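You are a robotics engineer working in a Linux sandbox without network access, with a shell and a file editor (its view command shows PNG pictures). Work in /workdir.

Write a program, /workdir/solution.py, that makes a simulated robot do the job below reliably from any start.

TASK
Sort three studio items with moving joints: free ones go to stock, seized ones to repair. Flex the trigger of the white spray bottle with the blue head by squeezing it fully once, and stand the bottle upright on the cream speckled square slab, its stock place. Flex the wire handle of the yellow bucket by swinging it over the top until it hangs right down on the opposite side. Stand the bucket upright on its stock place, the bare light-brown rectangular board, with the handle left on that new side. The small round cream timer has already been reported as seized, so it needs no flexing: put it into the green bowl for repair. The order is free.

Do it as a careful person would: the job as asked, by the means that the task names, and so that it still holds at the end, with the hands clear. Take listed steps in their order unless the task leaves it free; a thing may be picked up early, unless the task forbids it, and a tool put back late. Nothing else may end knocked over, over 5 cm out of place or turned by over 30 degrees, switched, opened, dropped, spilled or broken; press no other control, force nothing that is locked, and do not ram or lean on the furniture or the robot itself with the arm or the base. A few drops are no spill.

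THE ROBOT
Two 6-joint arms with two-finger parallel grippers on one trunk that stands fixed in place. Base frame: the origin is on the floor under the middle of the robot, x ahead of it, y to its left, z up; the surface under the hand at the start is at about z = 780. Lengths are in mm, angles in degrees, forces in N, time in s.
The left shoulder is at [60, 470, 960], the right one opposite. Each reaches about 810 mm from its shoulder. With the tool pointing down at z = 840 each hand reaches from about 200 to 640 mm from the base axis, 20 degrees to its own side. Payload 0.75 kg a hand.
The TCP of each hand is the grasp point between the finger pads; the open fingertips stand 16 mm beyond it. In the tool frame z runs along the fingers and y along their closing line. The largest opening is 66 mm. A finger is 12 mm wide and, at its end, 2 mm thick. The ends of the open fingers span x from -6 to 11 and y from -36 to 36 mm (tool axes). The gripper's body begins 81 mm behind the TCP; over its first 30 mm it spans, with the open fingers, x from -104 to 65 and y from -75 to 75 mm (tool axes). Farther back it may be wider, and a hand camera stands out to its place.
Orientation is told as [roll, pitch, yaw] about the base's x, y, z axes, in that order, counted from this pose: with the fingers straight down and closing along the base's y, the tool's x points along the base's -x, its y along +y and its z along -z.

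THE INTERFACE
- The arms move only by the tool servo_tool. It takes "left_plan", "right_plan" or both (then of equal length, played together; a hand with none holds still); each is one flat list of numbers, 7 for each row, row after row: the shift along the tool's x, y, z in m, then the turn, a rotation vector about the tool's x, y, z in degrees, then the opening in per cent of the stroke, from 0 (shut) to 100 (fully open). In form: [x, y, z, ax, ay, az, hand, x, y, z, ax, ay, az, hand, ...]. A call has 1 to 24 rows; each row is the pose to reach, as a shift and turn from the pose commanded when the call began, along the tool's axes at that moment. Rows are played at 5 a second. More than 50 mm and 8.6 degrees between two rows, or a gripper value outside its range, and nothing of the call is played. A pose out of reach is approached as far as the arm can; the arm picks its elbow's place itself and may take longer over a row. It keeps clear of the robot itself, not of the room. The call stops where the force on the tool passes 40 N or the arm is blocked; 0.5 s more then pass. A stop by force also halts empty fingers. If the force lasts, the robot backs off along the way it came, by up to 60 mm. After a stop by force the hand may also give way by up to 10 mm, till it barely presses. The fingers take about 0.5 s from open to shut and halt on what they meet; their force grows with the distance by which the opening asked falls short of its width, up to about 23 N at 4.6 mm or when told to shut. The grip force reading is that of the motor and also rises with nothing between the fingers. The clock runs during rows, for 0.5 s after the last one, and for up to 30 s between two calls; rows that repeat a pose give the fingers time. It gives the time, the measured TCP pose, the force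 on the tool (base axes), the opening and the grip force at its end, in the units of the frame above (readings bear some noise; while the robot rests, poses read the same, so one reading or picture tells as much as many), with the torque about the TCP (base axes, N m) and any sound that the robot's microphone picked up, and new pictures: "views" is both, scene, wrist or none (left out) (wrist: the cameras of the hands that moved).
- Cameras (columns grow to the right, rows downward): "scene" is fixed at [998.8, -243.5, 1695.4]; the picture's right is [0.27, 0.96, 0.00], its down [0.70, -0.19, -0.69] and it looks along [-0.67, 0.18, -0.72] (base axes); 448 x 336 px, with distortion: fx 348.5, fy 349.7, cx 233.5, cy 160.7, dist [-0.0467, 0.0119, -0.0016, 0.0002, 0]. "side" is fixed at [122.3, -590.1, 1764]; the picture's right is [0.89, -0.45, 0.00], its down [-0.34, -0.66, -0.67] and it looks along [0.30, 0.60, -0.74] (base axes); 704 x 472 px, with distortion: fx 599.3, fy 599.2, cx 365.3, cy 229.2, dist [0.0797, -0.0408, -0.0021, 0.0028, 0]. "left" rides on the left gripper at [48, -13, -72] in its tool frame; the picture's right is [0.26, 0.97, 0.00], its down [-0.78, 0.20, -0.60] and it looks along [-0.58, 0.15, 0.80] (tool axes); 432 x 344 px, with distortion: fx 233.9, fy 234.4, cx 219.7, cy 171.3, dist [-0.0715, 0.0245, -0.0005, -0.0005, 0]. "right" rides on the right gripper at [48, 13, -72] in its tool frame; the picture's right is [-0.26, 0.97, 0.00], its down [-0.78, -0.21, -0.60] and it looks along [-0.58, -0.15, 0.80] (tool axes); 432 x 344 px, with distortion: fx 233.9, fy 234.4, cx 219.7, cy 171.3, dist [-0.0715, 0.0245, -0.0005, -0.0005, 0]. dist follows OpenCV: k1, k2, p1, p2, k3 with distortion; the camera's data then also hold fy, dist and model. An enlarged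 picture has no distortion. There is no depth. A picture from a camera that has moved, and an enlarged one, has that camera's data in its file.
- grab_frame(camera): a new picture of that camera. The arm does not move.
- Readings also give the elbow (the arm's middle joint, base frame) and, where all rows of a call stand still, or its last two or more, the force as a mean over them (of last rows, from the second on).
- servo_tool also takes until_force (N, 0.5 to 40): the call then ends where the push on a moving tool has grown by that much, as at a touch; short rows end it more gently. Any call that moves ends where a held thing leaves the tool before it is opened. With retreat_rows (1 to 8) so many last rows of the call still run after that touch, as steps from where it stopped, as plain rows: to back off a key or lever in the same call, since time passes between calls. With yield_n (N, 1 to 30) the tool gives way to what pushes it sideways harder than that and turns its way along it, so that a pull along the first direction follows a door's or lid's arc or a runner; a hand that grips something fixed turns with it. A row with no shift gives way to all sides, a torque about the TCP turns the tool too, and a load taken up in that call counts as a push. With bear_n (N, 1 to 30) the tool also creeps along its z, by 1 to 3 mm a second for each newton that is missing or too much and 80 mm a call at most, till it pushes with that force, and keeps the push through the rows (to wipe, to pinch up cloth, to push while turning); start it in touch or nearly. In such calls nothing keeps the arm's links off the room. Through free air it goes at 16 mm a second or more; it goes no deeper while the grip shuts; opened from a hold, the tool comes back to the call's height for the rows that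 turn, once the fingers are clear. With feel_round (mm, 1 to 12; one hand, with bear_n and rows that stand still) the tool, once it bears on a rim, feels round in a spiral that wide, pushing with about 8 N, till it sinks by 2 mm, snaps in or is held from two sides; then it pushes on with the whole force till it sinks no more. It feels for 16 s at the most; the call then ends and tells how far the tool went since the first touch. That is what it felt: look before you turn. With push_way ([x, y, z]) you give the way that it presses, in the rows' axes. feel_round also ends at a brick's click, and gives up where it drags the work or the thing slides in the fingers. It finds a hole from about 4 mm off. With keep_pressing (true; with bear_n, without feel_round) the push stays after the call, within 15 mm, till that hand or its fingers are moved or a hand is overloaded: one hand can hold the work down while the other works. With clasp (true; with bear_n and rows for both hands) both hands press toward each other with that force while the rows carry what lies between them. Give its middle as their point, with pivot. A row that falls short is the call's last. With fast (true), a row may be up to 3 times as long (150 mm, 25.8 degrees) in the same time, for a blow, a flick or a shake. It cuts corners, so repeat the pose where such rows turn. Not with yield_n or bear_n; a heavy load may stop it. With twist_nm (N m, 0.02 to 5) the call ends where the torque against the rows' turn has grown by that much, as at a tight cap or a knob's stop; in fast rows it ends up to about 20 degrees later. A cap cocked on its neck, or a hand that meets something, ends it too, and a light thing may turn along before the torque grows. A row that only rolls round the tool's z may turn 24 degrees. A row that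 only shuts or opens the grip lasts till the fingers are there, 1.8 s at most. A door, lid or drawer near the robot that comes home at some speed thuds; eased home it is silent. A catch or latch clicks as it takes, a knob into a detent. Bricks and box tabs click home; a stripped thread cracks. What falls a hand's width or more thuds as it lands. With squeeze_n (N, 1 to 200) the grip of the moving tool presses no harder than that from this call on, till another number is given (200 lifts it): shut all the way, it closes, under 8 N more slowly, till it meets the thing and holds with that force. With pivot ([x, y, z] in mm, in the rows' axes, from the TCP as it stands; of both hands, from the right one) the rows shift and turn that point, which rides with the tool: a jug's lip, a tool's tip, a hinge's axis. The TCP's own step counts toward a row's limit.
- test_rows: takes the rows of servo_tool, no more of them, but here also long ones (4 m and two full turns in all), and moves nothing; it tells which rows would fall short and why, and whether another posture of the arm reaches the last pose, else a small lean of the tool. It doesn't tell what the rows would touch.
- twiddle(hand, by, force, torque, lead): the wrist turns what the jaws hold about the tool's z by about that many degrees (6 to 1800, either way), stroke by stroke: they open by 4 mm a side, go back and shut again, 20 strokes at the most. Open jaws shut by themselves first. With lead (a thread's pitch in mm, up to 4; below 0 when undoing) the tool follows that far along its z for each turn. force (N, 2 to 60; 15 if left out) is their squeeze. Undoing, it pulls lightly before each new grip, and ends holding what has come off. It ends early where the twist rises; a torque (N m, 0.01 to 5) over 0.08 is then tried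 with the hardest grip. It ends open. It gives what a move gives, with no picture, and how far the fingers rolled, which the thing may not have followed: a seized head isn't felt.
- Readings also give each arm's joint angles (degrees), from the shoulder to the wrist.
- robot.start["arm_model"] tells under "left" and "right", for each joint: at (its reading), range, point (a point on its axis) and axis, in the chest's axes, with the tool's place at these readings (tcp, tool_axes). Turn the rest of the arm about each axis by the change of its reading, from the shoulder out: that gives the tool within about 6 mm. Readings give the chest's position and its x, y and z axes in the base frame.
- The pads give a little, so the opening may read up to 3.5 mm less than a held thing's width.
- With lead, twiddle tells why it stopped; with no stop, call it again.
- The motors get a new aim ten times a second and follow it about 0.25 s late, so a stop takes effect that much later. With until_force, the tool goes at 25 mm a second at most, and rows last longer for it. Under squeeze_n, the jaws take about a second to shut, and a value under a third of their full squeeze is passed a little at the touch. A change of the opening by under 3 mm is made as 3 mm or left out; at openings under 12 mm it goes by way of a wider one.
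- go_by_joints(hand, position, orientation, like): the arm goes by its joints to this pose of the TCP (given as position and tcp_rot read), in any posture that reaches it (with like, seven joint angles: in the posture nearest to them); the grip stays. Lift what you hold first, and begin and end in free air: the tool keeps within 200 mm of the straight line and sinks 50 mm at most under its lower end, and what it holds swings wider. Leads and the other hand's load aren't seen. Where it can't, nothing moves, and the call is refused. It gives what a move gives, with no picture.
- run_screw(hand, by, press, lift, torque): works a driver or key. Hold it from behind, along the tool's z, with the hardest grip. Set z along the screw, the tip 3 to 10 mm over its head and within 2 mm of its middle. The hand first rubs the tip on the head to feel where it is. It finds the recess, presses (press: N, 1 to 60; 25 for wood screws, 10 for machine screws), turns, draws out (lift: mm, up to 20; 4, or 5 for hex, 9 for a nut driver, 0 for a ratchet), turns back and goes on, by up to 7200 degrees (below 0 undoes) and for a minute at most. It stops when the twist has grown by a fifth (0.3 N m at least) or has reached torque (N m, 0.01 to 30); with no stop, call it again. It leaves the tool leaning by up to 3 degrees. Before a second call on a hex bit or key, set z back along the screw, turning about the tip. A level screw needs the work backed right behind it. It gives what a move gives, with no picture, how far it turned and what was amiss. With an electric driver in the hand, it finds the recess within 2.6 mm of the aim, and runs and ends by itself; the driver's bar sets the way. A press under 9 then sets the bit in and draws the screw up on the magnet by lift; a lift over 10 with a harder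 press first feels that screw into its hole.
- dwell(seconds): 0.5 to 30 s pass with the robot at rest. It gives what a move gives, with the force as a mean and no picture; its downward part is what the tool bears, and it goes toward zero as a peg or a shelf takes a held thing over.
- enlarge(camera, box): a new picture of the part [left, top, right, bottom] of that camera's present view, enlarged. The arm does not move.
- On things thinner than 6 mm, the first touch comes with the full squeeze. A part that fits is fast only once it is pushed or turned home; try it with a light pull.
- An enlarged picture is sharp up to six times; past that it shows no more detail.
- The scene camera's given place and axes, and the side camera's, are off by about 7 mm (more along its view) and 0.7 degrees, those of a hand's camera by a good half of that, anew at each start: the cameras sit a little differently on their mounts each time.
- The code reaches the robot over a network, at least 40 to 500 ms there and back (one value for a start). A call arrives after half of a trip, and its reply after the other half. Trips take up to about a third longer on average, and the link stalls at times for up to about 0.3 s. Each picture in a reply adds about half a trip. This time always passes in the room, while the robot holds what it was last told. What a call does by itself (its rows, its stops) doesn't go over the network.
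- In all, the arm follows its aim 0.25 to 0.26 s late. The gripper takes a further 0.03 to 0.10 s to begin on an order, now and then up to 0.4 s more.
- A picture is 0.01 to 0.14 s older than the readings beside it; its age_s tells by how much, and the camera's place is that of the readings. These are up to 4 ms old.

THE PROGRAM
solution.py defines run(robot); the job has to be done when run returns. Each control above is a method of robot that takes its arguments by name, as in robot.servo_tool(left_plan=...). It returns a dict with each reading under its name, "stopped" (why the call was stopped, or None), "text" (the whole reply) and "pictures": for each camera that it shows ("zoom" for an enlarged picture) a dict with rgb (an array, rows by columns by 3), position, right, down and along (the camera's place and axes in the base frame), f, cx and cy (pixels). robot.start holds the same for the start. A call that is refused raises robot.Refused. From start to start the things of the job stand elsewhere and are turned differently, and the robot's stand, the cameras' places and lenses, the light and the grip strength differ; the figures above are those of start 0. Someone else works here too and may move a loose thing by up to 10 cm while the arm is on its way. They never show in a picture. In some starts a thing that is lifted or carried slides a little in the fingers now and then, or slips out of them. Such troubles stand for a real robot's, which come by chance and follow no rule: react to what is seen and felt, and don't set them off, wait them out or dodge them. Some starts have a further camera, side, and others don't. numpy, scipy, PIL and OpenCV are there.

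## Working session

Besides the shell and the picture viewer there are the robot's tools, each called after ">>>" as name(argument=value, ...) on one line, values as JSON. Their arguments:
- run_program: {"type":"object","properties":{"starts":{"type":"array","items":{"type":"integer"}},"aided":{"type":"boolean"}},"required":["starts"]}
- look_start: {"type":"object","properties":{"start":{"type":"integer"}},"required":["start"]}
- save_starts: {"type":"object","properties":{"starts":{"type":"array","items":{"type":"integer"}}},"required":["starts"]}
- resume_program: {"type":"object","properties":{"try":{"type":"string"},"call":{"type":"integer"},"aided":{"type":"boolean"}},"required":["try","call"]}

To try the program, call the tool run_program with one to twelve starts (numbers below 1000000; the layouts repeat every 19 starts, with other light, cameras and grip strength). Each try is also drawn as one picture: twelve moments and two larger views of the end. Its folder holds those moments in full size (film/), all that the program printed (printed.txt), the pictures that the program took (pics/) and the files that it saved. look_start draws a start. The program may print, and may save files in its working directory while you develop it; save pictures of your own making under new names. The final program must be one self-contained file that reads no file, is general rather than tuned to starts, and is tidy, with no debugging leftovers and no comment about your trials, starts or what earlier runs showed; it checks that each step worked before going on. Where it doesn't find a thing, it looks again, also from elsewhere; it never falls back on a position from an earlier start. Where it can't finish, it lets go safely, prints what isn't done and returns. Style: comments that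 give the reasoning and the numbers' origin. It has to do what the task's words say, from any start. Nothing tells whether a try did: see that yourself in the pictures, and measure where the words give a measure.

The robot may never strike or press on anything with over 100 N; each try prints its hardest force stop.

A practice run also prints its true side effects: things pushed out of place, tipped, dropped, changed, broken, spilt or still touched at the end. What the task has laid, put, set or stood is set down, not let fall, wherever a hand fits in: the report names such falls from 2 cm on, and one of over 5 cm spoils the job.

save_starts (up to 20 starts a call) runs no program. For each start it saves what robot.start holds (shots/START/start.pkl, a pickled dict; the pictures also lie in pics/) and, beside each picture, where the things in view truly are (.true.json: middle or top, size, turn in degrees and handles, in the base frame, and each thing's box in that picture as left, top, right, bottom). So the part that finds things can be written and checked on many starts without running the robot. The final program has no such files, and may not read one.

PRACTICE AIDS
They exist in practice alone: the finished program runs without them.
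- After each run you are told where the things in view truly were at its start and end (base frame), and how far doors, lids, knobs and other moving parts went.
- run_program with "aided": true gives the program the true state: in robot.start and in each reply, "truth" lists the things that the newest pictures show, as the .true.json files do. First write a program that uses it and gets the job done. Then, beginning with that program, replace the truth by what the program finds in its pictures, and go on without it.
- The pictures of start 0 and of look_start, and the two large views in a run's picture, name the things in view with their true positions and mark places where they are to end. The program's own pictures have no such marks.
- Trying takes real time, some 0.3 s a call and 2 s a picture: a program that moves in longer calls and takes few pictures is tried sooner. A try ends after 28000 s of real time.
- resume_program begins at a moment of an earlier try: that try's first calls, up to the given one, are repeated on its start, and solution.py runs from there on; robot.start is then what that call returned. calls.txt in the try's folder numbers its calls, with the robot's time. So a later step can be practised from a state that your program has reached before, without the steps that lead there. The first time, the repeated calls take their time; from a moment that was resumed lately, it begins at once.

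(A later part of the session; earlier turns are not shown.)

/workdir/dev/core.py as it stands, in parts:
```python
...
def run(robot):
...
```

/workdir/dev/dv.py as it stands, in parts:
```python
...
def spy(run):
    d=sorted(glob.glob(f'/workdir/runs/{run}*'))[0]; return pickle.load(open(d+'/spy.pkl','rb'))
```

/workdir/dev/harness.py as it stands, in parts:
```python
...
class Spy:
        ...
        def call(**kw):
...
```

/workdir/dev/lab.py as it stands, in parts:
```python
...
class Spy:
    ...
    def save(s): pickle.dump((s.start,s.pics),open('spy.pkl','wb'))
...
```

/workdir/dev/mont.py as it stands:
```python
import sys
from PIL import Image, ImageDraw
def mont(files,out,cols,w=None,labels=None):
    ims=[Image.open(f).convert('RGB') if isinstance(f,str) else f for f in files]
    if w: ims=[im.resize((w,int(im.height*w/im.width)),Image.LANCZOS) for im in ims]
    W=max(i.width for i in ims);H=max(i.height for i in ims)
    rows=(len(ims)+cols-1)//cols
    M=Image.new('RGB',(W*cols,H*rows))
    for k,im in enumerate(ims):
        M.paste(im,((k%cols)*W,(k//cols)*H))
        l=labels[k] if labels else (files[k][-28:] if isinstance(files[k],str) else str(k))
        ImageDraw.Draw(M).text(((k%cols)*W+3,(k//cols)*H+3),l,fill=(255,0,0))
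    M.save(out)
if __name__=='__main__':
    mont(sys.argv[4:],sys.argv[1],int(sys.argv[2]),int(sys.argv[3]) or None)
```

```bash
cd /workdir; for s in 314 316; do echo == $s; grep -v "sight" runs/035_start$s/log.txt | grep -B13 "picked ('bottle" | head -14 | cut -c1-150; done; ls runs/035_start314/pics | sed -n '/^13[0-9]/p' | tr '\n' ' '; cat > dev/t_p.py <<'E'
from dv import *
import sys,os
# t_p.py cols width run:call[:cam] ...
fs=[]
for a in sys.argv[3:]:
    run,call,*cam=a.split(':'); s,p=spy(run); x=min(p,key=lambda x:abs(x[0]-int(call))); k=list(x[3])[0]
    f=f'/tmp/{run[-6:]}_{x[0]}_{k}.png'; Image.fromarray(x[3][k]['rgb']).save(f); fs.append(f)
os.system(f'python3 /workdir/dev/mont.py /workdir/dev/m.png {sys.argv[1]} {sys.argv[2]} '+' '.join(fs))
E
cd dev; python3 t_p.py 3 400 035_start314:{131,134,138} 035_start316:{130,133,137}
```

```text
== 314
104 109s fingers left (66.0,) {} p [514.3  54.5 943.9] q [ 58.  42.  84.  75. -61. -55.] gap 65.8 grip 0.0 F [-1.3  1.4  3.1]
105 109s   TRUE bottle [520.  62. 882. -89.   0.]
105 109s   TRUE trigger [-0.]
112 117s   TRUE bottle [520.  60. 882. -89.   0.]
112 117s   track bottle True [518.4  35.7 780.6  89.9  -3.9  -0.4   2.2] sup 0.66
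116 133s travel left p [ 295.8  471.8 1162.1] q [ -1. -20.  91.   1. 109.  -1.] gap 65.6 grip 0.0 F [ 0.5 -0.4 -1.2]
118 133s confirm slab True
125 150s travel left p [389.4  26.6 939.6] q [ 74.  40.  88.  88. -76. -52.] gap 43.6 grip 0.0 F [-4.3 17.6  4.3]
126 150s   track bottle True [523.2  32.8 778.9  89.7  -3.3   1.3   1.2] sup 0.84
128 152s   track bottle True [519.7  34.4 780.2  89.7  -3.9   0.4   1.6] sup 0.73
130 154s   track bottle True [518.8  34.6 780.2  89.3  -4.1   0.1   1.6] sup 0.69
130 154s close_in bottle err [-1.3 -0.3 -0.3]
132 158s fingers left (0,) {} p [515.9  33.  927.7] q [ 60.  47.  78.  77. -62. -58.] gap 28.4 grip 20.1 F [-10.1  15.2   5.3]
137 164s picked ('bottle', 30.0, 32.0) p [514.9  33.4 959.4] q [ 60.  43.  78.  78. -61. -61.] gap 30.6 grip 19.4 F [ 11.7 -20.4 -11.6]
== 316
98 128s fingers left (0,) {} p [518.1  35.6 943.7] q [ 58.  42.  84.  70. -56. -53.] gap 51.6 grip 22.3 F [-5.7  7.8  2.2]
100 131s fingers left (66.0,) {} p [519.   36.2 943.8] q [ 58.  42.  84.  70. -56. -53.] gap 65.7 grip 0.5 F [-1.1  1.8  3.1]
101 131s   TRUE bottle [528.  41. 882. -97.   0.]
101 131s   TRUE trigger [-0.]
109 142s   track bottle True [521.   18.9 781.   82.8  -3.5   0.3   1.5] sup 0.73
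113 158s travel left p [ 297.3  470.4 1159.7] q [ -1. -20.  91.   1. 108.  -0.] gap 65.7 grip 0.0 F [ 0.8 -1.1 -1.4]
115 158s confirm slab True
122 178s travel left p [401.1  38.6 944.4] q [ 71.  35.  98.  79. -68. -46.] gap 43.5 grip 0.0 F [-0.1 -1.8  5.2]
123 178s   track bottle True [522.6  17.4 780.   82.4  -3.    1.7   1.3] sup 0.87
125 180s   track bottle True [521.7  18.1 780.8  82.2  -3.5   1.2   1.5] sup 0.73
128 184s   track bottle True [521.5  18.5 780.6  82.4  -3.7   1.2   1.5] sup 0.73
128 184s close_in bottle err [-0.9 -0.8  0.4]
131 190s fingers left (0,) {} p [518.2  18.8 926.1] q [ 59.  47.  80.  70. -57. -54.] gap 29.1 grip 22.6 F [-6.5  9.5  3.8]
136 197s picked ('bottle', 30.0, 32.0) p [517.1  18.2 959.3] q [ 59.  43.  80.  72. -55. -58.] gap 30.9 grip 22.9 F [ 11.4 -22.1  -6.6]
134_side.json 134_side.png 135_zoom.json 135_zoom.png 136_scene.json 136_scene.png 137_zoom.json 137_zoom.png 138_side.json 138_side.png 139_zoom.json 139_zoom.png 
```

View /workdir/dev/m.png

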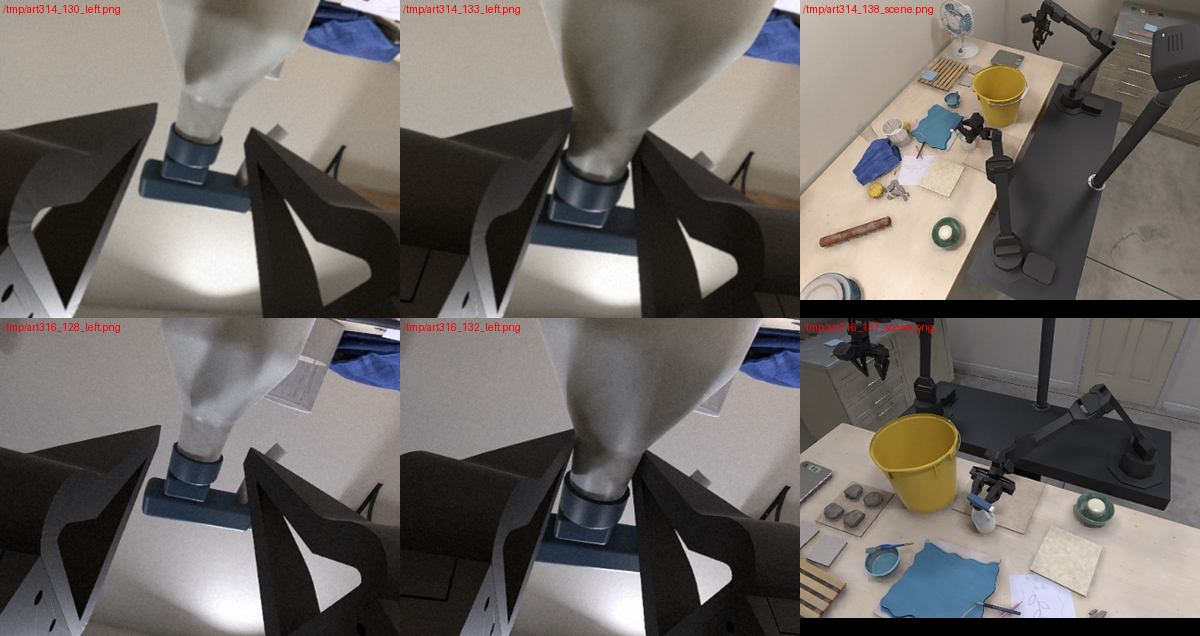

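```bash
cd /workdir; f(){ grep -v "sight" runs/035_start$1/log.txt | grep -B$3 -A$4 -m1 "$2" | cut -c1-150; echo; }; f 307 "passed its limit" 9 5; f 305 "did not go" 16 0; f 318 "clings" 12 0; f 320 "bowl is no" 12 0; f 321 "left the tool" 3 4
```

```text
214 249s   TRUE handle [-1.]
214 249s   follow 0: roller 0.62+0.79 d [ 0.3 -1.8] sw -2.7 rim 0.61 d [-0.3 -0.  -0.1] -> [ 489.2 -237.1  770.1    2.3    3.8    1.9    0.6]
217 252s   follow 0: roller 0.69+0.83 d [ 0.  -0.3] sw -1.6 rim 0.66 d [-0.1 -0.  -0. ] -> [ 488.6 -237.1  769.7    2.3    4.     1.7    0.6]
219 253s   follow 0: roller 0.68+0.81 d [ 0.  -0.2] sw -1.6 rim 0.67 d [-0. -0. -0.] -> [ 488.4 -237.1  769.5    2.3    4.     1.6    0.6]
221 253s confirm board True
223 257s fingers right (0,) {} p [ 489.4 -229.9 1160.3] q [  16.    1.   84.   40.   59. -102.] gap 17.0 grip 33.2 F [-12.3  -3.4  -2.8]
224 257s   TRUE handle [-3.6]
226 260s picked ('handle', 18.0, np.float64(32.51275500289762)) p [ 490.1 -231.2 1192.1] q [ 16.   3.  76.  38.  65. -98.] gap 16.8 grip 32.5 F [-16.4
227 260s   TRUE bucket [ 484. -239.  944.  -89.    1.]
230 269s STOP stopped in row 3 (right hand): the force on the tool passed its limit at 40 N (the readings are from after the
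230 269s PRINT bucket handle swung over and bucket on the board: the right arm was stopped: stopped in row 3 (right hand): the force on the tool passe
235 281s STOP stopped in row 12 (right hand): the force on the tool changed by as much as was asked; the commanded pose now 
235 281s set_down level 1160.3 p [ 485.3 -226.2 1163.6] q [  16.    1.   86.   43.   58. -104.] gap 16.8 grip 33.0 F [-6.2 -0.7 -5.3]
236 281s   TRUE bucket [ 483. -228.  916.  -89.    2.]
236 281s   TRUE handle [-1.]

75 71s   track bottle True [ 578.3 -101.8  771.7   89.9   -2.4   -0.8    0.2] sup 0.74
77 72s   track bottle True [ 577.2 -101.   773.1   89.6   -2.6   -1.7    0.2] sup 0.62
79 73s   track bottle True [ 577.2 -100.9  772.6   89.5   -2.8   -2.1    0.3] sup 0.64
85 79s   track bottle True [ 577.3 -101.1  773.9   89.6   -2.9   -2.3    0.3] sup 0.58
91 84s   track bottle True [ 577.1 -101.   773.6   89.5   -2.9   -2.4    0.3] sup 0.60
96 88s   track bottle True [ 576.9 -101.1  773.8   89.4   -3.    -2.4    0.3] sup 0.56
96 88s close_in bottle err [ 0.  -0.6  0. ]
99 94s fingers right (0,) {'squeeze': 15} p [572.  -86.6 938.3] q [ 50.  43.  83.  71. -52. -48.] gap 53.6 grip 12.8 F [-6.9 -7.8  4.2]
100 94s   TRUE bottle [571. -83. 882. -90.   0.]
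100 94s   TRUE trigger [20.5]
101 96s fingers right (0,) {'squeeze': 15} p [572.1 -86.5 938.3] q [ 50.  43.  83.  71. -52. -48.] gap 53.6 grip 12.6 F [-6.4 -7.5  3.4]
103 98s fingers right (0,) {} p [572.3 -86.8 938.1] q [ 50.  43.  82.  71. -52. -48.] gap 52.3 grip 28.8 F [-7.1 -8.8  4.1]
105 99s fingers right (66.0,) {} p [572.  -85.6 938.3] q [ 50.  43.  82.  71. -52. -48.] gap 66.0 grip 0.1 F [-7.4 -9.1  5.2]
106 99s   TRUE bottle [571. -88. 882. -90.   0.]
106 99s   TRUE trigger [-0.]
110 104s   track bottle True [ 577.8 -102.   773.9   89.6   -2.9   -2.3    0.3] sup 0.63
110 104s PRINT spray bottle flexed and on the slab: the trigger did not go to its stop; looking again

99 98s   TRUE bottle [570.  21. 882. -92.   0.]
99 98s   TRUE trigger [22.]
100 100s fingers right (0,) {'squeeze': 15} p [544.1  51.3 952.2] q [ 59.  57.  56.  72. -50. -69.] gap 51.2 grip 15.2 F [3.8 5.7 3.5]
102 101s fingers right (0,) {} p [544.1  51.2 952.2] q [ 59.  57.  56.  72. -50. -69.] gap 51.2 grip 24.5 F [-4.4 -9.7  5.1]
104 103s fingers right (66.0,) {} p [542.4  51.9 950.6] q [ 59.  57.  56.  73. -50. -69.] gap 66.0 grip 0.1 F [-4.  -8.8  3.5]
105 103s   TRUE bottle [569.  15. 882. -90.   0.]
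105 103s   TRUE trigger [-0.]
114 113s   TRUE bottle [556.   6. 883. -89.   3.]
114 113s   track bottle True [534.9  30.6 788.9  93.    6.2   5.5   0.7] sup 0.46
119 120s   TRUE bottle [556.   6. 883. -91.   3.]
119 120s   track bottle True [536.   31.1 789.2  92.4   6.3   5.5   0.6] sup 0.54
124 126s   track bottle True [535.3  31.  789.3  92.2   6.1   5.5   0.6] sup 0.53
124 126s PRINT spray bottle flexed and on the slab: the bottle clings to the fingers; looking again

60 53s   track timer True [365.8 311.  776.1 -26.3   3.   -0.6   0.7] sup 0.86
63 56s   track timer True [365.9 311.5 776.5 -26.3   3.   -0.5   0.7] sup 0.85
63 56s close_in timer err [ 0.7 -0.1 -0.4]
66 59s   track timer True [366.3 312.5 777.  -26.5   3.   -0.7   0.7] sup 0.57
68 64s fingers left (0,) {} p [366.2 312.3 812.7] q [ 26.  16. 122.   4.  42.  -4.] gap 60.9 grip 32.9 F [-0.6  0.2  7. ]
71 69s picked ('timer', 62.0, 86.5) p [366.7 312.3 898.7] q [ 26.   5. 116.   3.  58.  -2.] gap 60.9 grip 32.9 F [  0.6  -0.1 -10.8]
72 69s   TRUE timer [370. 314. 884.  -5.   1.]
75 74s   TRUE timer [443. 467. 886.  22.   2.]
75 74s   track bowl True [433.  465.8 775.6   0.7   3.1  -0.5   0.7] sup 0.53
79 79s   TRUE timer [433. 466. 872.  22.   2.]
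79 79s   track bowl False [433.  465.8 775.6   0.7   3.1  -0.5   0.7] sup 0.29
81 79s confirm bowl True
81 79s PRINT timer into the bowl: the bowl is no longer where it was; looking again

44 39s close_in timer err [ 0.6  0.4 -0.8]
47 42s   track timer True [300.8 237.  780.7 -43.5   1.3   0.5   0.3] sup 0.99
49 47s fingers left (0,) {} p [302.8 236.3 816.4] q [ 44.  14. 124.   1.  41.  -1.] gap 61.1 grip 33.0 F [-0.5  0.   4.4]
51 51s STOP stopped in row 13 (left hand): the held thing left the tool; the commanded pose is now the measured one
51 51s PRINT timer into the bowl: the left arm was stopped: stopped in row 13 (left hand): the held thing left the tool; the commanded pose is now the
52 54s fingers left (14.0,) {} p [301.6 237.4 899.6] q [ 44.   3. 118.   0.  57.  -0.] gap 13.9 grip 0.1 F [ 1.9 -0.8  1.7]
53 54s   TRUE timer [290. 227. 797.  15.   0.]
55 60s travel left p [ 299.1  469.8 1157.9] q [ -0. -20.  91.   1. 109.   0.] gap 13.9 grip 0.0 F [ 1.3 -1.6 -9.8]
```

```bash
cd /workdir; ls; ls dev dev/parts; wc -l dev/parts/*.py; cat dev/parts/00_head.py dev/parts/10_geom.py dev/parts/20_shapes.py
```

```text
dev
pics
runs
shots
solution.py
start0
dev:
__pycache__
build.sh
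cam.py
col.py
col2.py
core.py
dv.py
ed.py
exp.py
fallback_v1.py
harness.py
joint.py
kin.py
lab.py
lda.py
m.png
m1.png
m2.png
m_bucket.py
m_fing.py
m_fing2.py
m_timer.py
meas.py
mont.py
p_bucket.py
parts
probe.py
stub.py
summ.py
sysid.py
t_eye.py
t_first.py
t_p.py
t_plan.py
t_play.py
t_reach.py
t_reach2.py
t_roll.py
t_search.py
t_x.py
t_zoom.py
v_board.py
v_fing.py
v_maps.py
v_raw.py

dev/parts:
00_head.py
10_geom.py
20_shapes.py
30_vision.py
40_track.py
50_arm.py
60_survey.py
70_job.py
72_timer.py
74_bottle.py
76_bucket.py
90_run.py
    9 dev/parts/00_head.py
   99 dev/parts/10_geom.py
   96 dev/parts/20_shapes.py
  270 dev/parts/30_vision.py
   98 dev/parts/40_track.py
  192 dev/parts/50_arm.py
  146 dev/parts/60_survey.py
  123 dev/parts/70_job.py
   88 dev/parts/72_timer.py
  153 dev/parts/74_bottle.py
  326 dev/parts/76_bucket.py
   31 dev/parts/90_run.py
 1631 total
"""Sorts three studio items: the seized timer goes into the bowl, the spray bottle is squeezed
once and stood on the slab, and the bucket is stood on the board with its handle swung over.

The fixed cameras tell roughly where things are. The hands truly lie up to 25 mm and 6 degrees
from their readings, so every grip is guided by the hand's own camera, look by look. Each step
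is checked by the fingers' gap or by a picture; if it fails, the hand puts back what it holds,
clears away, and the job is taken up again from what the cameras then show.
"""

import itertools

import cv2
import numpy as np
from scipy.linalg import block_diag
from scipy.spatial.transform import Rotation

# ----------------------------------------------------------------------------------------
# Geometry and kinematics (mm, degrees, base frame)
# ----------------------------------------------------------------------------------------

UP = np.array([0.0, 0.0, 1.0])
TOOL_DOWN = np.diag([-1.0, 1.0, -1.0])  # tool axes at roll = pitch = yaw = 0
TABLE_Z = 780.0

# From robot.start["arm_model"]: link lengths, the upper arm's built-in slant and the ranges
# of the six joints that move. The left arm's yaw and roll joints count the other way round.
SHOULDER = {"left": np.array([60.0, 470.0, 960.0]), "right": np.array([60.0, -470.0, 960.0])}
SENSE = {"left": -1.0, "right": 1.0}
UPPER_ARM, FOREARM, WRIST_TO_TCP, SLANT = 305.9, 300.0, 199.8, 11.25
JOINT_MIN = np.array([-175.0, -104.0, 2.0, -175.0, -105.0, -175.0])
JOINT_MAX = np.array([175.0, 70.0, 178.0, 175.0, 126.0, 175.0])


def vec(*values):
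    return np.array(values, float)


def norm(v):
    return float(np.linalg.norm(v))


def wrap(angle):
    return (angle + 180.0) % 360.0 - 180.0


def heading(v):
    return float(np.degrees(np.arctan2(v[1], v[0])))


def rot_y(angle):
    c, s = np.cos(np.radians(angle)), np.sin(np.radians(angle))
    return np.array([[c, 0, s], [0, 1, 0], [-s, 0, c]])


def rot_z(angle):
    c, s = np.cos(np.radians(angle)), np.sin(np.radians(angle))
    return np.array([[c, -s, 0], [s, c, 0], [0, 0, 1]])


def turn(rotvec):
    return cv2.Rodrigues(np.radians(np.asarray(rotvec, float)))[0]


def rotvec_of(rot):
    return Rotation.from_matrix(rot).as_rotvec(degrees=True)


def aim(azimuth, dip, roll=0.0):
    """Tool axes with the fingers pointing along `azimuth`, `dip` below the level. With no
    roll the fingers close sideways and the hand camera is underneath."""
    return rot_z(azimuth) @ rot_y(dip - 90.0) @ TOOL_DOWN @ rot_z(roll)


def forward(hand, q):
    """TCP, tool axes, elbow and wrist for six joint angles."""
    s = SENSE[hand]
    yaw = rot_z(s * q[0])
    elbow = SHOULDER[hand] + (yaw @ rot_y(q[1] + SLANT))[:, 2] * UPPER_ARM
    fore = yaw @ rot_y(q[1] + q[2])
    wrist = elbow + fore[:, 2] * FOREARM
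    rot = fore @ rot_z(s * q[3]) @ rot_y(q[4]) @ rot_z(s * q[5])
    return wrist + rot[:, 2] * WRIST_TO_TCP, rot, elbow, wrist


def inverse(hand, pos, rot, spare=0.0):
    """The elbow-up joint angles (two wrist postures at most) that reach a pose, with
    `spare` degrees left to every joint's stop and to the straight elbow."""
    s = SENSE[hand]
    w = pos - rot[:, 2] * WRIST_TO_TCP - SHOULDER[hand]
    cos_bend = (w @ w - UPPER_ARM**2 - FOREARM**2) / (2 * UPPER_ARM * FOREARM)
    if abs(cos_bend) >= np.cos(np.radians(3 * spare)):
        return []
    bend = np.arccos(cos_bend)
    lean = np.arctan2(np.hypot(w[0], w[1]), w[2]) - np.arctan2(
        FOREARM * np.sin(bend), UPPER_ARM + FOREARM * cos_bend)
    lean, bend = np.degrees([lean, bend])
    m = (rot_z(heading(w)) @ rot_y(lean + bend)).T @ rot
    found = []
    for k in (1.0, -1.0):
        roll, pitch, spin = np.degrees([np.arctan2(k * m[1, 2], k * m[0, 2]),
                                        k * np.arccos(np.clip(m[2, 2], -1, 1)),
                                        np.arctan2(k * m[2, 1], -k * m[2, 0])])
        q = vec(s * heading(w), lean - SLANT, bend + SLANT, s * roll, pitch, s * spin)
        if np.all(q >= JOINT_MIN + spare) and np.all(q <= JOINT_MAX - spare):
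            found.append(q)
    return found


# ----------------------------------------------------------------------------------------
# Shapes of the things, measured by fitting outlines to enlarged pictures. Each has its
# origin under its middle; the bottle's nozzle and the handle's swing are along its x.
# ----------------------------------------------------------------------------------------


def lathe(*profile, sides=48):
    """Corners of a turned body, from (radius, height) pairs."""
    a = np.arange(sides) * 2 * np.pi / sides
    return np.concatenate([np.stack([r * np.cos(a), r * np.sin(a), 0 * a + z], 1)
                           for r, z in profile])


def block(low, high, bevel):
    """Corners of a box with rounded edges."""
    ways = np.array([d for d in itertools.product((-1.0, 0.0, 1.0), repeat=3) if any(d)])
    ways /= np.linalg.norm(ways, axis=1)[:, None]
    corners = np.array(list(itertools.product(*zip(vec(*low) + bevel, vec(*high) - bevel))))
    return (corners[:, None] + bevel * ways).reshape(-1, 3)


def rod(start, end, radius):
    """Corners of a round rod that lies in the x-z plane."""
    d = vec(*end) - vec(*start)
    body = lathe((radius, 0), (radius, norm(d)), sides=16)
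    return body @ rot_y(np.degrees(np.arctan2(d[0], d[2]))).T + start


def sheet(half_x, half_y, z):
    return np.array([(i * half_x, j * half_y, z) for i in (-1, 1) for j in (-1, 1)], float)


class Shape:
    """Convex parts, each with the name of its colour ("plain": any edge will do).
    grain: the step in mm at which it is searched for. period: the turn after which it looks
    the same (0 for round things). core: points that show the first part's colour."""

    def __init__(self, parts, grain, period=0, core=()):
        self.parts, self.grain, self.period = parts, grain, period
        self.core = np.array(core, float)


TIMER_RADIUS, TIMER_HEIGHT = 31.0, 59.5
TIMER = Shape([("cream", lathe((31, 46), (31, 51.7), (29.5, 54.7), (26, TIMER_HEIGHT))),
               ("plain", lathe((28, 0), (31, 3), (31, 48)))],
              grain=5, core=lathe((0, 59), (18, 59), sides=6))

BOWL_RADIUS, BOWL_HEIGHT, BOWL_FLOOR = 65.0, 50.5, 7.0
BOWL = Shape([("green", lathe((30, 0), (50, 14), (58.8, 28), (64.6, BOWL_HEIGHT)))],
             grain=8, core=lathe((20, 45), (45, 45), sides=6))

SLAB_TOP, BOARD_TOP = 10.0, 7.0
SLAB = Shape([("cream", sheet(90, 90, SLAB_TOP))], grain=8, period=90,
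             core=lathe((30, SLAB_TOP), (70, SLAB_TOP), sides=8))
BOARD = Shape([("brown", sheet(120, 140, BOARD_TOP))], grain=8, period=180,
              core=lathe((30, BOARD_TOP), (65, BOARD_TOP), (100, BOARD_TOP), sides=12))

TRIGGER_PIVOT, TRIGGER_STROKE = vec(38, 0, 186), 22.0
HEAD = [("blue", block((-27.4, -10.3, 183), (50.0, 10.3, 204), 3)),
        ("blue", block((-15.6, -9.6, 167.7), (11.7, 9.6, 187), 2)),
        ("blue", lathe((15.7, 153.5), (15.7, 167.7), sides=24))]
FLASK = [("plain", block((46, -7.8, 186.7), (59.8, 7.8, 202.3), 1.5)),
         ("plain", lathe((13.9, 130.5), (13.9, 155), sides=24)),
         ("plain", lathe((30, 0), (34, 5), (34, 94), (31, 102), (14.9, 130.5), sides=32))]
TRIGGER = [rod((37.7, 0, 186), (39.9, 0, 160.8), 4.85), rod((39.9, 0, 160.8), (49.9, 0, 138.5), 4.85)]
BOTTLE = Shape(HEAD + FLASK + [("plain", part) for part in TRIGGER], grain=4, period=360,
               core=[(x, 0, 194) for x in (-18, 0, 20, 40)])

BUCKET_RADIUS, BUCKET_HEIGHT = 138.6, 265.0
HINGE_HEIGHT, HANDLE_RADIUS, HANDLE_STOP = 245.0, 146.3, 93.0
PAIL = [("yellow", lathe((100.5, 0), (103.8, 4), (133.1, 255), sides=96)),
        ("yellow", lathe((BUCKET_RADIUS, 248), (BUCKET_RADIUS, 263), (137, BUCKET_HEIGHT), sides=96))]
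BUCKET = Shape(PAIL, grain=14, core=lathe((40, 250), (100, 250), sides=8))
BARREL = lathe(*[(r, s * y) for r, y in ((4.6, 44.7), (8.9, 40.7), (10.3, 15)) for s in (-1, 1)],
               sides=20)[:, [0, 2, 1]]
ROLLER = Shape([("white", BARREL)], grain=3, period=180, core=[(0, y, 0) for y in (-30, 0, 30)])


def roller_at(swing):
    """Middle of the handle's white roller; swing is 0 straight up and positive toward +x."""
    return vec(0, 0, HINGE_HEIGHT) + rot_y(swing)[:, 2] * HANDLE_RADIUS


def bucket_with_handle(swing):
    return Shape([("white", BARREL + roller_at(swing))] + PAIL, grain=5, period=360,
                 core=ROLLER.core + roller_at(swing))


def finger_shape(gap):
    """Both fingers, in the tool frame, as far back as the hand camera sees them."""
    tip = list(itertools.product((-0.6, 8.9), (0.0, 2.85), (16.0,)))
    root = list(itertools.product((-24.2, 22.7), (6.4, 29.8), (-50.0,)))
    return Shape([("dark", (np.array(tip + root) + vec(0, gap / 2, 0)) * vec(1, side, 1))
                  for side in (-1, 1)], grain=1.5, core=[(4, s * (gap / 2 + 3), 5) for s in (-1, 1)])
```

```bash
cd /workdir; cat dev/parts/30_vision.py dev/parts/40_track.py
```

```text
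# ----------------------------------------------------------------------------------------
# Vision: outlines of the shapes are laid over a picture and moved until they lie on edges
# ----------------------------------------------------------------------------------------


def ramp(x, low, high):
    return np.clip((x - low) / (high - low), 0.0, 1.0)


def sample(image, uv, outside=0.0):
    """The image at pixel places of any array shape."""
    flat = np.asarray(uv, np.float32).reshape(-1, 2)
    count = len(flat)
    flat = np.resize(flat, (count // 1024 + 1, 1024, 2))  # remap wants a 2-D map
    got = cv2.remap(image, flat, None, cv2.INTER_LINEAR, borderValue=(outside,) * 4)
    return got.reshape((-1,) + image.shape[2:])[:count].reshape(uv.shape[:-1] + image.shape[2:])


class View:
    """A picture without distortion, its camera, and how much each pixel is of each colour.
    Colours are logarithms of brightness, red/green and yellow/blue, counted from `tint`, the
    table's colour in that camera: this takes out exposure and colour cast."""

    def __init__(self, pic, tint=None):
        self.f = vec(pic["f"], pic.get("fy", pic["f"]))
        self.c = vec(pic["cx"], pic["cy"])
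        self.pos = vec(*pic["position"])
        axes = np.stack([pic["right"], pic["down"], pic["along"]], 1)
        self.rot = Rotation.from_matrix(axes).as_matrix()
        rgb = np.asarray(pic["rgb"], np.float32)
        self.size = vec(rgb.shape[1], rgb.shape[0])
        if "dist" in pic:
            k = np.array([[self.f[0], 0, self.c[0]], [0, self.f[1], self.c[1]], [0, 0, 1]])
            rgb = cv2.undistort(rgb, k, vec(*pic["dist"]))
        self.rgb = cv2.GaussianBlur(rgb, (0, 0), 0.8)
        r, g, b = np.moveaxis(self.rgb, 2, 0)
        # Hue counts for more than brightness in an edge: shadows change brightness only.
        self.shade = np.dstack([(r + g + b) / 3, 3 * (r - g), r + g - 2 * b])
        r, g, b = np.log(r + 4), np.log(g + 4), np.log(b + 4)
        self.logs = np.dstack([(r + g + b) / 3, r - g, (r + g) / 2 - b])
        self.tint = self.table_colour() if tint is None else tint
        self.maps = {}
        self.covered = np.zeros(rgb.shape[:2], np.float32)
        self.on_hand = False

    def table_colour(self):
        """The brighter half of what lies in the work area is mostly bare table."""
        grid = np.mgrid[280:700:10, -800:800:10, TABLE_Z:TABLE_Z + 1].reshape(3, -1).T
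        seen = sample(self.logs, self.project(grid))
        seen = seen[seen[:, 0] > 4.0]
        return np.median(seen[seen[:, 0] >= np.median(seen[:, 0])], axis=0)

    def colour(self, name):
        """About 1 on things of that colour and 0 elsewhere; the numbers are the things'
        measured colours, with room for shade and gloss."""
        if name not in self.maps:
            light, red, yellow = np.moveaxis(self.logs - self.tint, 2, 0)

            def near(red0, yellow0, red_room, yellow_room):
                off = np.hypot((red - red0) / red_room, (yellow - yellow0) / yellow_room)
                return ramp(off, 1.5, 0.75)

            def pale():
                return near(0, 0, 0.12, 0.17) * ramp(light, -1.0, -0.7)

            self.maps[name] = {
                "dark": lambda: ramp(light, -0.8, -1.05) * near(-0.06, -0.12, 0.17, 0.22),
                "yellow": lambda: ramp(yellow, 0.35, 0.7) * near(0.17, yellow, 0.25, 1),
                "green": lambda: ramp(red, -0.1, -0.2) * ramp(yellow - 0.7 * red, -0.04, 0.04),
                "blue": lambda: near(-0.3, -0.5, 0.11, 0.22) * ramp(light, -0.25, -0.55),
                "white": lambda: near(-0.06, -0.08, 0.2, 0.3) * ramp(light, -1.4, -1.0),
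                # Shade deepens the table's own hue (yellow = 1.6 red); cream lies off that line.
                # In bright light it is the first to be overexposed, and has no hue then.
                "cream": lambda: np.where(self.rgb[..., 1] > 251, 1,
                                          pale() * np.clip((yellow - 1.6 * red) / 0.035, -1, 2)),
                "brown": lambda: pale() * np.clip(48 * red - 9 * yellow + 0.9 * light, -1, 4),
            }[name]().astype(np.float32)
        return self.maps[name]

    def contrast(self, name, inside, outside):
        """How well the colours at pairs of pixels suit the edge of a thing of that colour."""
        colour = sample(self.colour(name), inside)
        if name != "white":
            return colour - sample(self.colour(name), outside)
        # Wall and table are as pale as the roller, so any edge counts that runs the right way,
        # unless it is a finger's own. Directions are compared as doubled complex angles.
        if "edges" not in self.maps:
            dx, dy = (cv2.Sobel(self.shade, cv2.CV_32F, *axis, scale=1 / 8) for axis in ((1, 0), (0, 1)))
            double = np.sum((dx + 1j * dy) ** 2, 2)
            mean = cv2.GaussianBlur(np.dstack([double.real, double.imag, abs(double)]), (0, 0), 1.5)
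            self.maps["edges"] = np.float32(mean[..., :2] / (mean[..., 2:] + 2.0))
        across = (outside - inside) @ (1, 1j)
        edge = sample(self.maps["edges"], (inside + outside) / 2) @ (1, 1j)
        finger = abs(sample(self.covered, outside) - sample(self.covered, inside))
        return colour * np.maximum(np.real(edge * across.conj() / across) * (1 - 0.6 * finger),
                                   sample(self.colour("yellow"), outside))

    def pixels(self, local):
        """Pixel places of points given in the camera's frame."""
        return self.c + self.f * local[..., :2] / np.maximum(local[..., 2:], 5.0)

    def project(self, points):
        return self.pixels((points - self.pos) @ self.rot)

    def cover(self, shape, rot, shift):
        """Marks what the fingers, or a thing in them, hide from a hand camera."""
        self.on_hand = True
        for _, corners in shape.parts:
            hull = cv2.convexHull(np.int32(self.pixels(corners @ rot.T + shift) + 0.5))
            cv2.fillConvexPoly(self.covered, hull, 1.0)
            cv2.polylines(self.covered, [hull], True, 1.0, 3)
        # The head's shaded underside is as dark as the robot; only their places tell them apart.
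        self.maps["blue"] = np.maximum(self.colour("blue"), 0.7 * self.colour("dark")) * (1 - self.covered)

    def hidden(self, uv, name):
        """1 where a thing of this colour can't be judged: the picture ends, or the robot is in
        the way, or, for the flat board, the bucket."""
        masks = [self.covered] if self.on_hand and name != "white" else []
        if name not in ("dark", "white") and not (masks and name == "blue"):
            masks.append(self.colour("dark"))
        if name == "brown":
            masks.append(self.colour("yellow"))
        outside = np.any((uv < 1) | (uv > self.size - 2), axis=-1)
        return np.max([outside] + [sample(mask, uv) for mask in masks], axis=0)


def outline(view, shape, rot, shift, count):
    """About `count` points on the shape's outline, for rot and shift from the shape's frame
    to the camera's: the points (shape's frame), their outward normals in the picture, and
    their colours. A part is covered by those listed before it and those of its own colour."""
    hulls = []
    for _, corners in shape.parts:
        uv = view.pixels(corners @ rot.T + shift)
        order = cv2.convexHull(uv.astype(np.float32), returnPoints=False)[:, 0]
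        side = np.roll(uv[order], -1, 0) - uv[order]
        normal = side[:, ::-1] * (1, -1) / (np.linalg.norm(side, axis=1, keepdims=True) + 1e-9)
        near = np.clip(uv[order], -0.15 * view.size, 1.15 * view.size)  # what is far out gets few points
        length = np.linalg.norm(np.roll(near, -1, 0) - near, axis=1) + 1e-6
        hulls.append((corners[order], uv[order], normal, length))
    spacing = [np.sqrt(h[3].sum()) for h in hulls]
    points, normals, names = [], [], []
    for i, (corners, _, normal, length) in enumerate(hulls):
        name = shape.parts[i][0]
        n = int(count * spacing[i] / sum(spacing)) + 4
        ends = np.cumsum(length)
        at = (np.arange(n) + 0.5) * ends[-1] / n
        j = np.searchsorted(ends, at)
        left = ((ends[j] - at) / length[j])[:, None]
        found = corners[j] * left + corners[(j + 1) % len(corners)] * (1 - left)
        local = found @ rot.T + shift
        uv, keep = view.pixels(local), local[:, 2] > 20
        for k, (_, start, outward, _) in enumerate(hulls):
            if k < i or (k > i and shape.parts[k][0] == name):
                keep &= (uv @ outward.T - np.sum(start * outward, 1)).max(1) > 0.5
        points.append(found[keep])
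        normals.append(normal[j][keep])
        names += [name] * int(keep.sum())
    return np.concatenate(points), np.concatenate(normals), np.array(names, str)


def sweep(view, shape, rot, shift, moves, grain):
    """For each of `moves` (camera's frame), how well colour changes across the outline."""
    name = shape.parts[0][0]
    core = view.pixels(shape.core @ rot.T + shift + moves[:, None])
    filled = ramp(sample(view.colour(name), core), 0.1, 0.6).sum(1)
    filled /= np.sum(1 - view.hidden(core, name), 1) + 0.5
    score = np.zeros(len(moves))
    worth = np.flatnonzero(filled > 0.3)
    if not len(worth):
        return score
    points, normals, names = outline(view, shape, rot, shift, 50 * len(shape.parts) ** 0.5)
    local = points @ rot.T + shift + moves[worth, None]
    uv = view.pixels(local)
    across = normals * np.maximum(1.2, 0.9 * grain * view.f[0] / local[..., 2:])
    total, count = 0.0, 0
    for name in set(names) - {"plain"}:
        inside, outside = (uv[:, names == name] + k * across[:, names == name] for k in (-1, 1))
        step = np.clip(view.contrast(name, inside, outside), -0.3, 1)
        hidden = view.hidden(inside, name)
        total = total + np.sum(step * (1 - hidden) + 0.2 * hidden, 1)
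        count += inside.shape[1]
    score[worth] = total / max(count, 1) * np.minimum(filled[worth] / 0.75, 1)
    return score


def edges_near(view, uv, normals, names, reach, margin):
    """Along each normal: the places of edges (pixels from the outline) and how likely each
    is the one sought, by its sharpness and by the colours `margin` pixels to either side."""
    at = np.arange(-reach, reach + 0.1, 0.5)
    line = uv[:, None] + at[None, :, None] * normals[:, None]
    along = normals[:, None, ::-1] * (1, -1)
    shade = sum(sample(view.shade, line + k * along) for k in (-1.2, 0, 1.2)) / 3
    slope = np.linalg.norm(shade[:, 2:] - shade[:, :-2], axis=-1)
    before, peak, after = slope[:, :-2], slope[:, 1:-1], slope[:, 2:]
    is_peak = (peak >= before) & (peak > after)
    place = at[2:-2] + is_peak * 0.25 * (before - after) / np.minimum(before + after - 2 * peak, -1e-6)
    weight = is_peak * peak**2 / (peak**2 + 9.0)
    for name in set(names):
        rows = names == name
        inside, outside = (line[rows, 2:-2] + k * margin * normals[rows, None] for k in (-1, 1))
        if name == "plain":
            weight[rows] *= 0.5 * peak[rows] / (peak[rows] + 4.0)
        else:
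            weight[rows] *= np.clip(view.contrast(name, inside, outside), 0, 1)
        # An edge against something that may be in front could be that thing's own edge.
        weight[rows] *= (1 - view.hidden(inside, name)) * (1 - 0.7 * view.hidden(outside, name))
    return place, weight


def fit(view, shape, placed, start, mean, cov, grain):
    """Gauss-Newton fit of the outline to edges, from coarse to fine. placed(x) gives rot and
    shift into the camera's frame; mean and cov are what is known of x beforehand.
    Returns x, its covariance, and the share of the visible coloured outline that fits."""
    x, prior = np.array(start, float), np.linalg.inv(cov)
    rot, shift = placed(x)
    pixel = view.f[0] / max((shape.core.mean(0) @ rot.T + shift)[2], 40.0)  # per mm
    fine = max(0.8, 0.12 * shape.grain * pixel)
    margin = max(2.0, 0.3 * shape.grain * pixel)
    for blur in np.r_[np.geomspace(max(0.8 * grain * pixel, 2 * fine), fine, 7), fine, fine]:
        rot, shift = placed(x)
        points, normals, names = outline(view, shape, rot, shift, 150 * len(shape.parts) ** 0.5)
        if len(points) < 10:
            return x, cov, 0.0
        uv = view.pixels(points @ rot.T + shift)
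        place, weight = edges_near(view, uv, normals, names, 3 * blur + 1.5, margin)
        weight = weight * np.exp(-place**2 / (2 * blur**2))
        found = weight.sum(1)
        offset = (weight * place).sum(1) / (found + 1e-9)
        # Neighbouring points err together, so about four of them count as one measurement.
        trust = found / (found + 0.2) / (4 * blur**2)
        jac = np.empty((len(points), len(x)))
        for i, dx in enumerate(0.05 * np.eye(len(x))):
            rot, shift = placed(x + dx)
            jac[:, i] = np.sum((view.pixels(points @ rot.T + shift) - uv) * normals, 1) / 0.05
        info = jac.T @ (trust[:, None] * jac) + prior
        x = x + np.linalg.solve(info, 1.3 * jac.T @ (trust * offset) + 1.3 * prior @ (mean - x))
    coloured = names != "plain"
    clear = 1 - view.hidden(uv - margin * normals, shape.parts[0][0])[coloured]
    good = np.minimum(found / 0.35, 1)[coloured]
    # The fewer points are in sight, the less they prove.
    return x, np.linalg.inv(info), float(good.sum() / (0.75 * clear.sum() + 0.25 * len(clear) + 1))


def standing(view):
    """placed() for x = (x, y, z, yaw) of a thing that stands upright."""
    return lambda x: (view.rot.T @ rot_z(x[3]), view.rot.T @ (x[:3] - view.pos))


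def search(view, shape, middle, half, keep=3):
    """The best places (score, [x, y, z, yaw]) for a shape within `half` (x, y) of `middle`.
    An outline is drawn once for each turn and each tile of up to 200 mm, and slid about."""
    grain = shape.grain
    turns = np.arange(0, shape.period, 10 if shape.period == 360 else 7.5) if shape.period else [0]
    counts = np.ceil(vec(*half) / 100)
    dx, dy = half / counts
    tile = np.mgrid[-dx:dx:grain, -dy:dy:grain, 0:1].reshape(3, -1).T
    found = []
    for i, j in itertools.product(*(np.arange(1 - n, n, 2) for n in counts)):
        centre = middle[:3] + (i * dx, j * dy, 0)
        for yaw in turns:
            score = sweep(view, shape, *standing(view)(vec(*centre, yaw)), tile @ view.rot, grain)
            best = int(np.argmax(score))
            found.append((score[best], vec(*(centre + tile[best]), yaw)))
    chosen = []
    for score, pose in sorted(found, key=lambda item: -item[0]):
        if len(chosen) < keep and all(norm(pose[:2] - p[:2]) > 40 for _, p in chosen):
            chosen.append((score, pose))
    return chosen


class Eye:
    """A hand camera. Its place on the gripper is a few millimetres off the one it reports,
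    so it is measured once against the fingertips."""

    def __init__(self, pic, pos, rot, gap):
        view = View(pic)
        self.tint = view.tint
        self.told = (rot.T @ (view.pos - pos), rot.T @ view.rot)
        fingers = finger_shape(gap)

        def placed(x):
            mount = turn(x[3:]) @ self.told[1]
            return mount.T, -mount.T @ (self.told[0] + x[:3])

        moves = np.mgrid[-10:11, -10:11, -8:9:2].reshape(3, -1).T.astype(float)
        score = sweep(view, fingers, *placed(np.zeros(6)), -moves @ self.told[1], 1.5)
        x, _, self.support = fit(view, fingers, placed, np.r_[moves[np.argmax(score)], 0, 0, 0],
                                 np.zeros(6), np.diag([3, 3, 3, 0.3, 0.3, 0.3]) ** 2, 1.5)
        self.pos, self.rot = self.told[0] + x[:3], turn(x[3:]) @ self.told[1]

    def view(self, pic, gap, held=None):
        """The picture with the camera's true place on the tool, and the tool's read pose."""
        view = View(pic, self.tint)
        rot = view.rot @ self.told[1].T
        view.tcp = view.pos - rot @ self.told[0]
        view.pos, view.rot = view.tcp + rot @ self.pos, rot @ self.rot
        view.cover(finger_shape(gap), self.rot.T, -self.rot.T @ self.pos)
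        if held:
            shape, axes, origin = held
            view.cover(shape, self.rot.T @ axes, self.rot.T @ (origin - self.pos))
        return view


class Track:
    """Where a standing thing is as one hand has to reckon it. The hand truly lies up to
    25 mm and 6 degrees from its readings, but that error changes slowly. So the state is
    the thing's place in the frame of the readings (x, y, z, yaw) and the turn that takes
    the read tool axes to the true ones; each picture refines both."""

    def __init__(self, shape, pose):
        self.shape = shape
        self.x = np.r_[pose, 0.0, 0.0, 0.0]
        self.cov = np.diag([20, 20, 12, 2.5, 2.5, 2.5, 2.5]) ** 2
        self.last = None

    @property
    def pos(self):
        return self.x[:3]

    @property
    def yaw(self):
        return self.x[3]

    def to_hand(self, point, rot):
        """The pose to read for the tool to be truly at `point` of the thing, with axes
        `rot` in the thing's frame."""
        frame = rot_z(self.yaw)
        return self.pos + frame @ point, turn(-self.x[4:]) @ frame @ rot

    @staticmethod
    def seen_by(view):
        def placed(x):
            true = turn(x[4:])
            rot = true @ view.rot
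            return rot.T @ rot_z(x[3]), rot.T @ (x[:3] - view.tcp - true @ (view.pos - view.tcp))
        return placed

    def drift(self, view):
        """The error of the readings drifts with the way the hand has gone since the last look."""
        if self.last is not None:
            way = norm(view.tcp - self.last.tcp) + 3 * norm(rotvec_of(view.rot @ self.last.rot.T))
            self.cov = self.cov + np.diag([0.7 + 0.04 * way] * 3 + [0.2] + [0.3 + 0.006 * way] * 3) ** 2
        self.last = view

    def update(self, view, reach):
        """Looks for the thing within `reach` mm of where it was. Returns whether it is seen."""
        placed, first = self.seen_by(view), self.last is None
        self.drift(view)
        grain = max(0.6 * self.shape.grain, reach / 20)
        side = np.arange(-reach, reach + 1, grain)
        moves = np.array(np.meshgrid(side, side, side[abs(side) <= 30])).reshape(3, -1).T
        score = sweep(view, self.shape, *placed(self.x), moves @ turn(self.x[4:]) @ view.rot, grain)
        score -= 0.0007 * np.linalg.norm(moves * (1, 1, 3), axis=1)
        # A picture tells distance worst, so the best match of each 25 mm of distance is fitted.
        ray = self.pos + rot_z(self.yaw) @ self.shape.core.mean(0) - view.pos
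        layers, fits = np.round(moves @ ray / norm(ray) / 25), []
        for layer in np.unique(layers[score >= min(score.max(), 0.5 * score.max())]):
            move = moves[np.argmax(np.where(layers == layer, score, -1))]
            # Farther off than drift explains, the thing has been moved, and maybe turned.
            far = norm(move) * (norm(move) > 10)
            cov = self.cov + np.diag([far, far, min(far, 5), 0 if first else 0.2 * far, 0, 0, 0]) ** 2
            fits.append(fit(view, self.shape, placed, self.x + np.r_[move, 0, 0, 0, 0], self.x, cov, grain))
        x, cov, self.support = max(fits, key=lambda found: found[2] - 0.001 * norm(found[0] - self.x))
        if self.support > 0.35:
            self.x, self.cov = x, cov
        return self.support > 0.35
```

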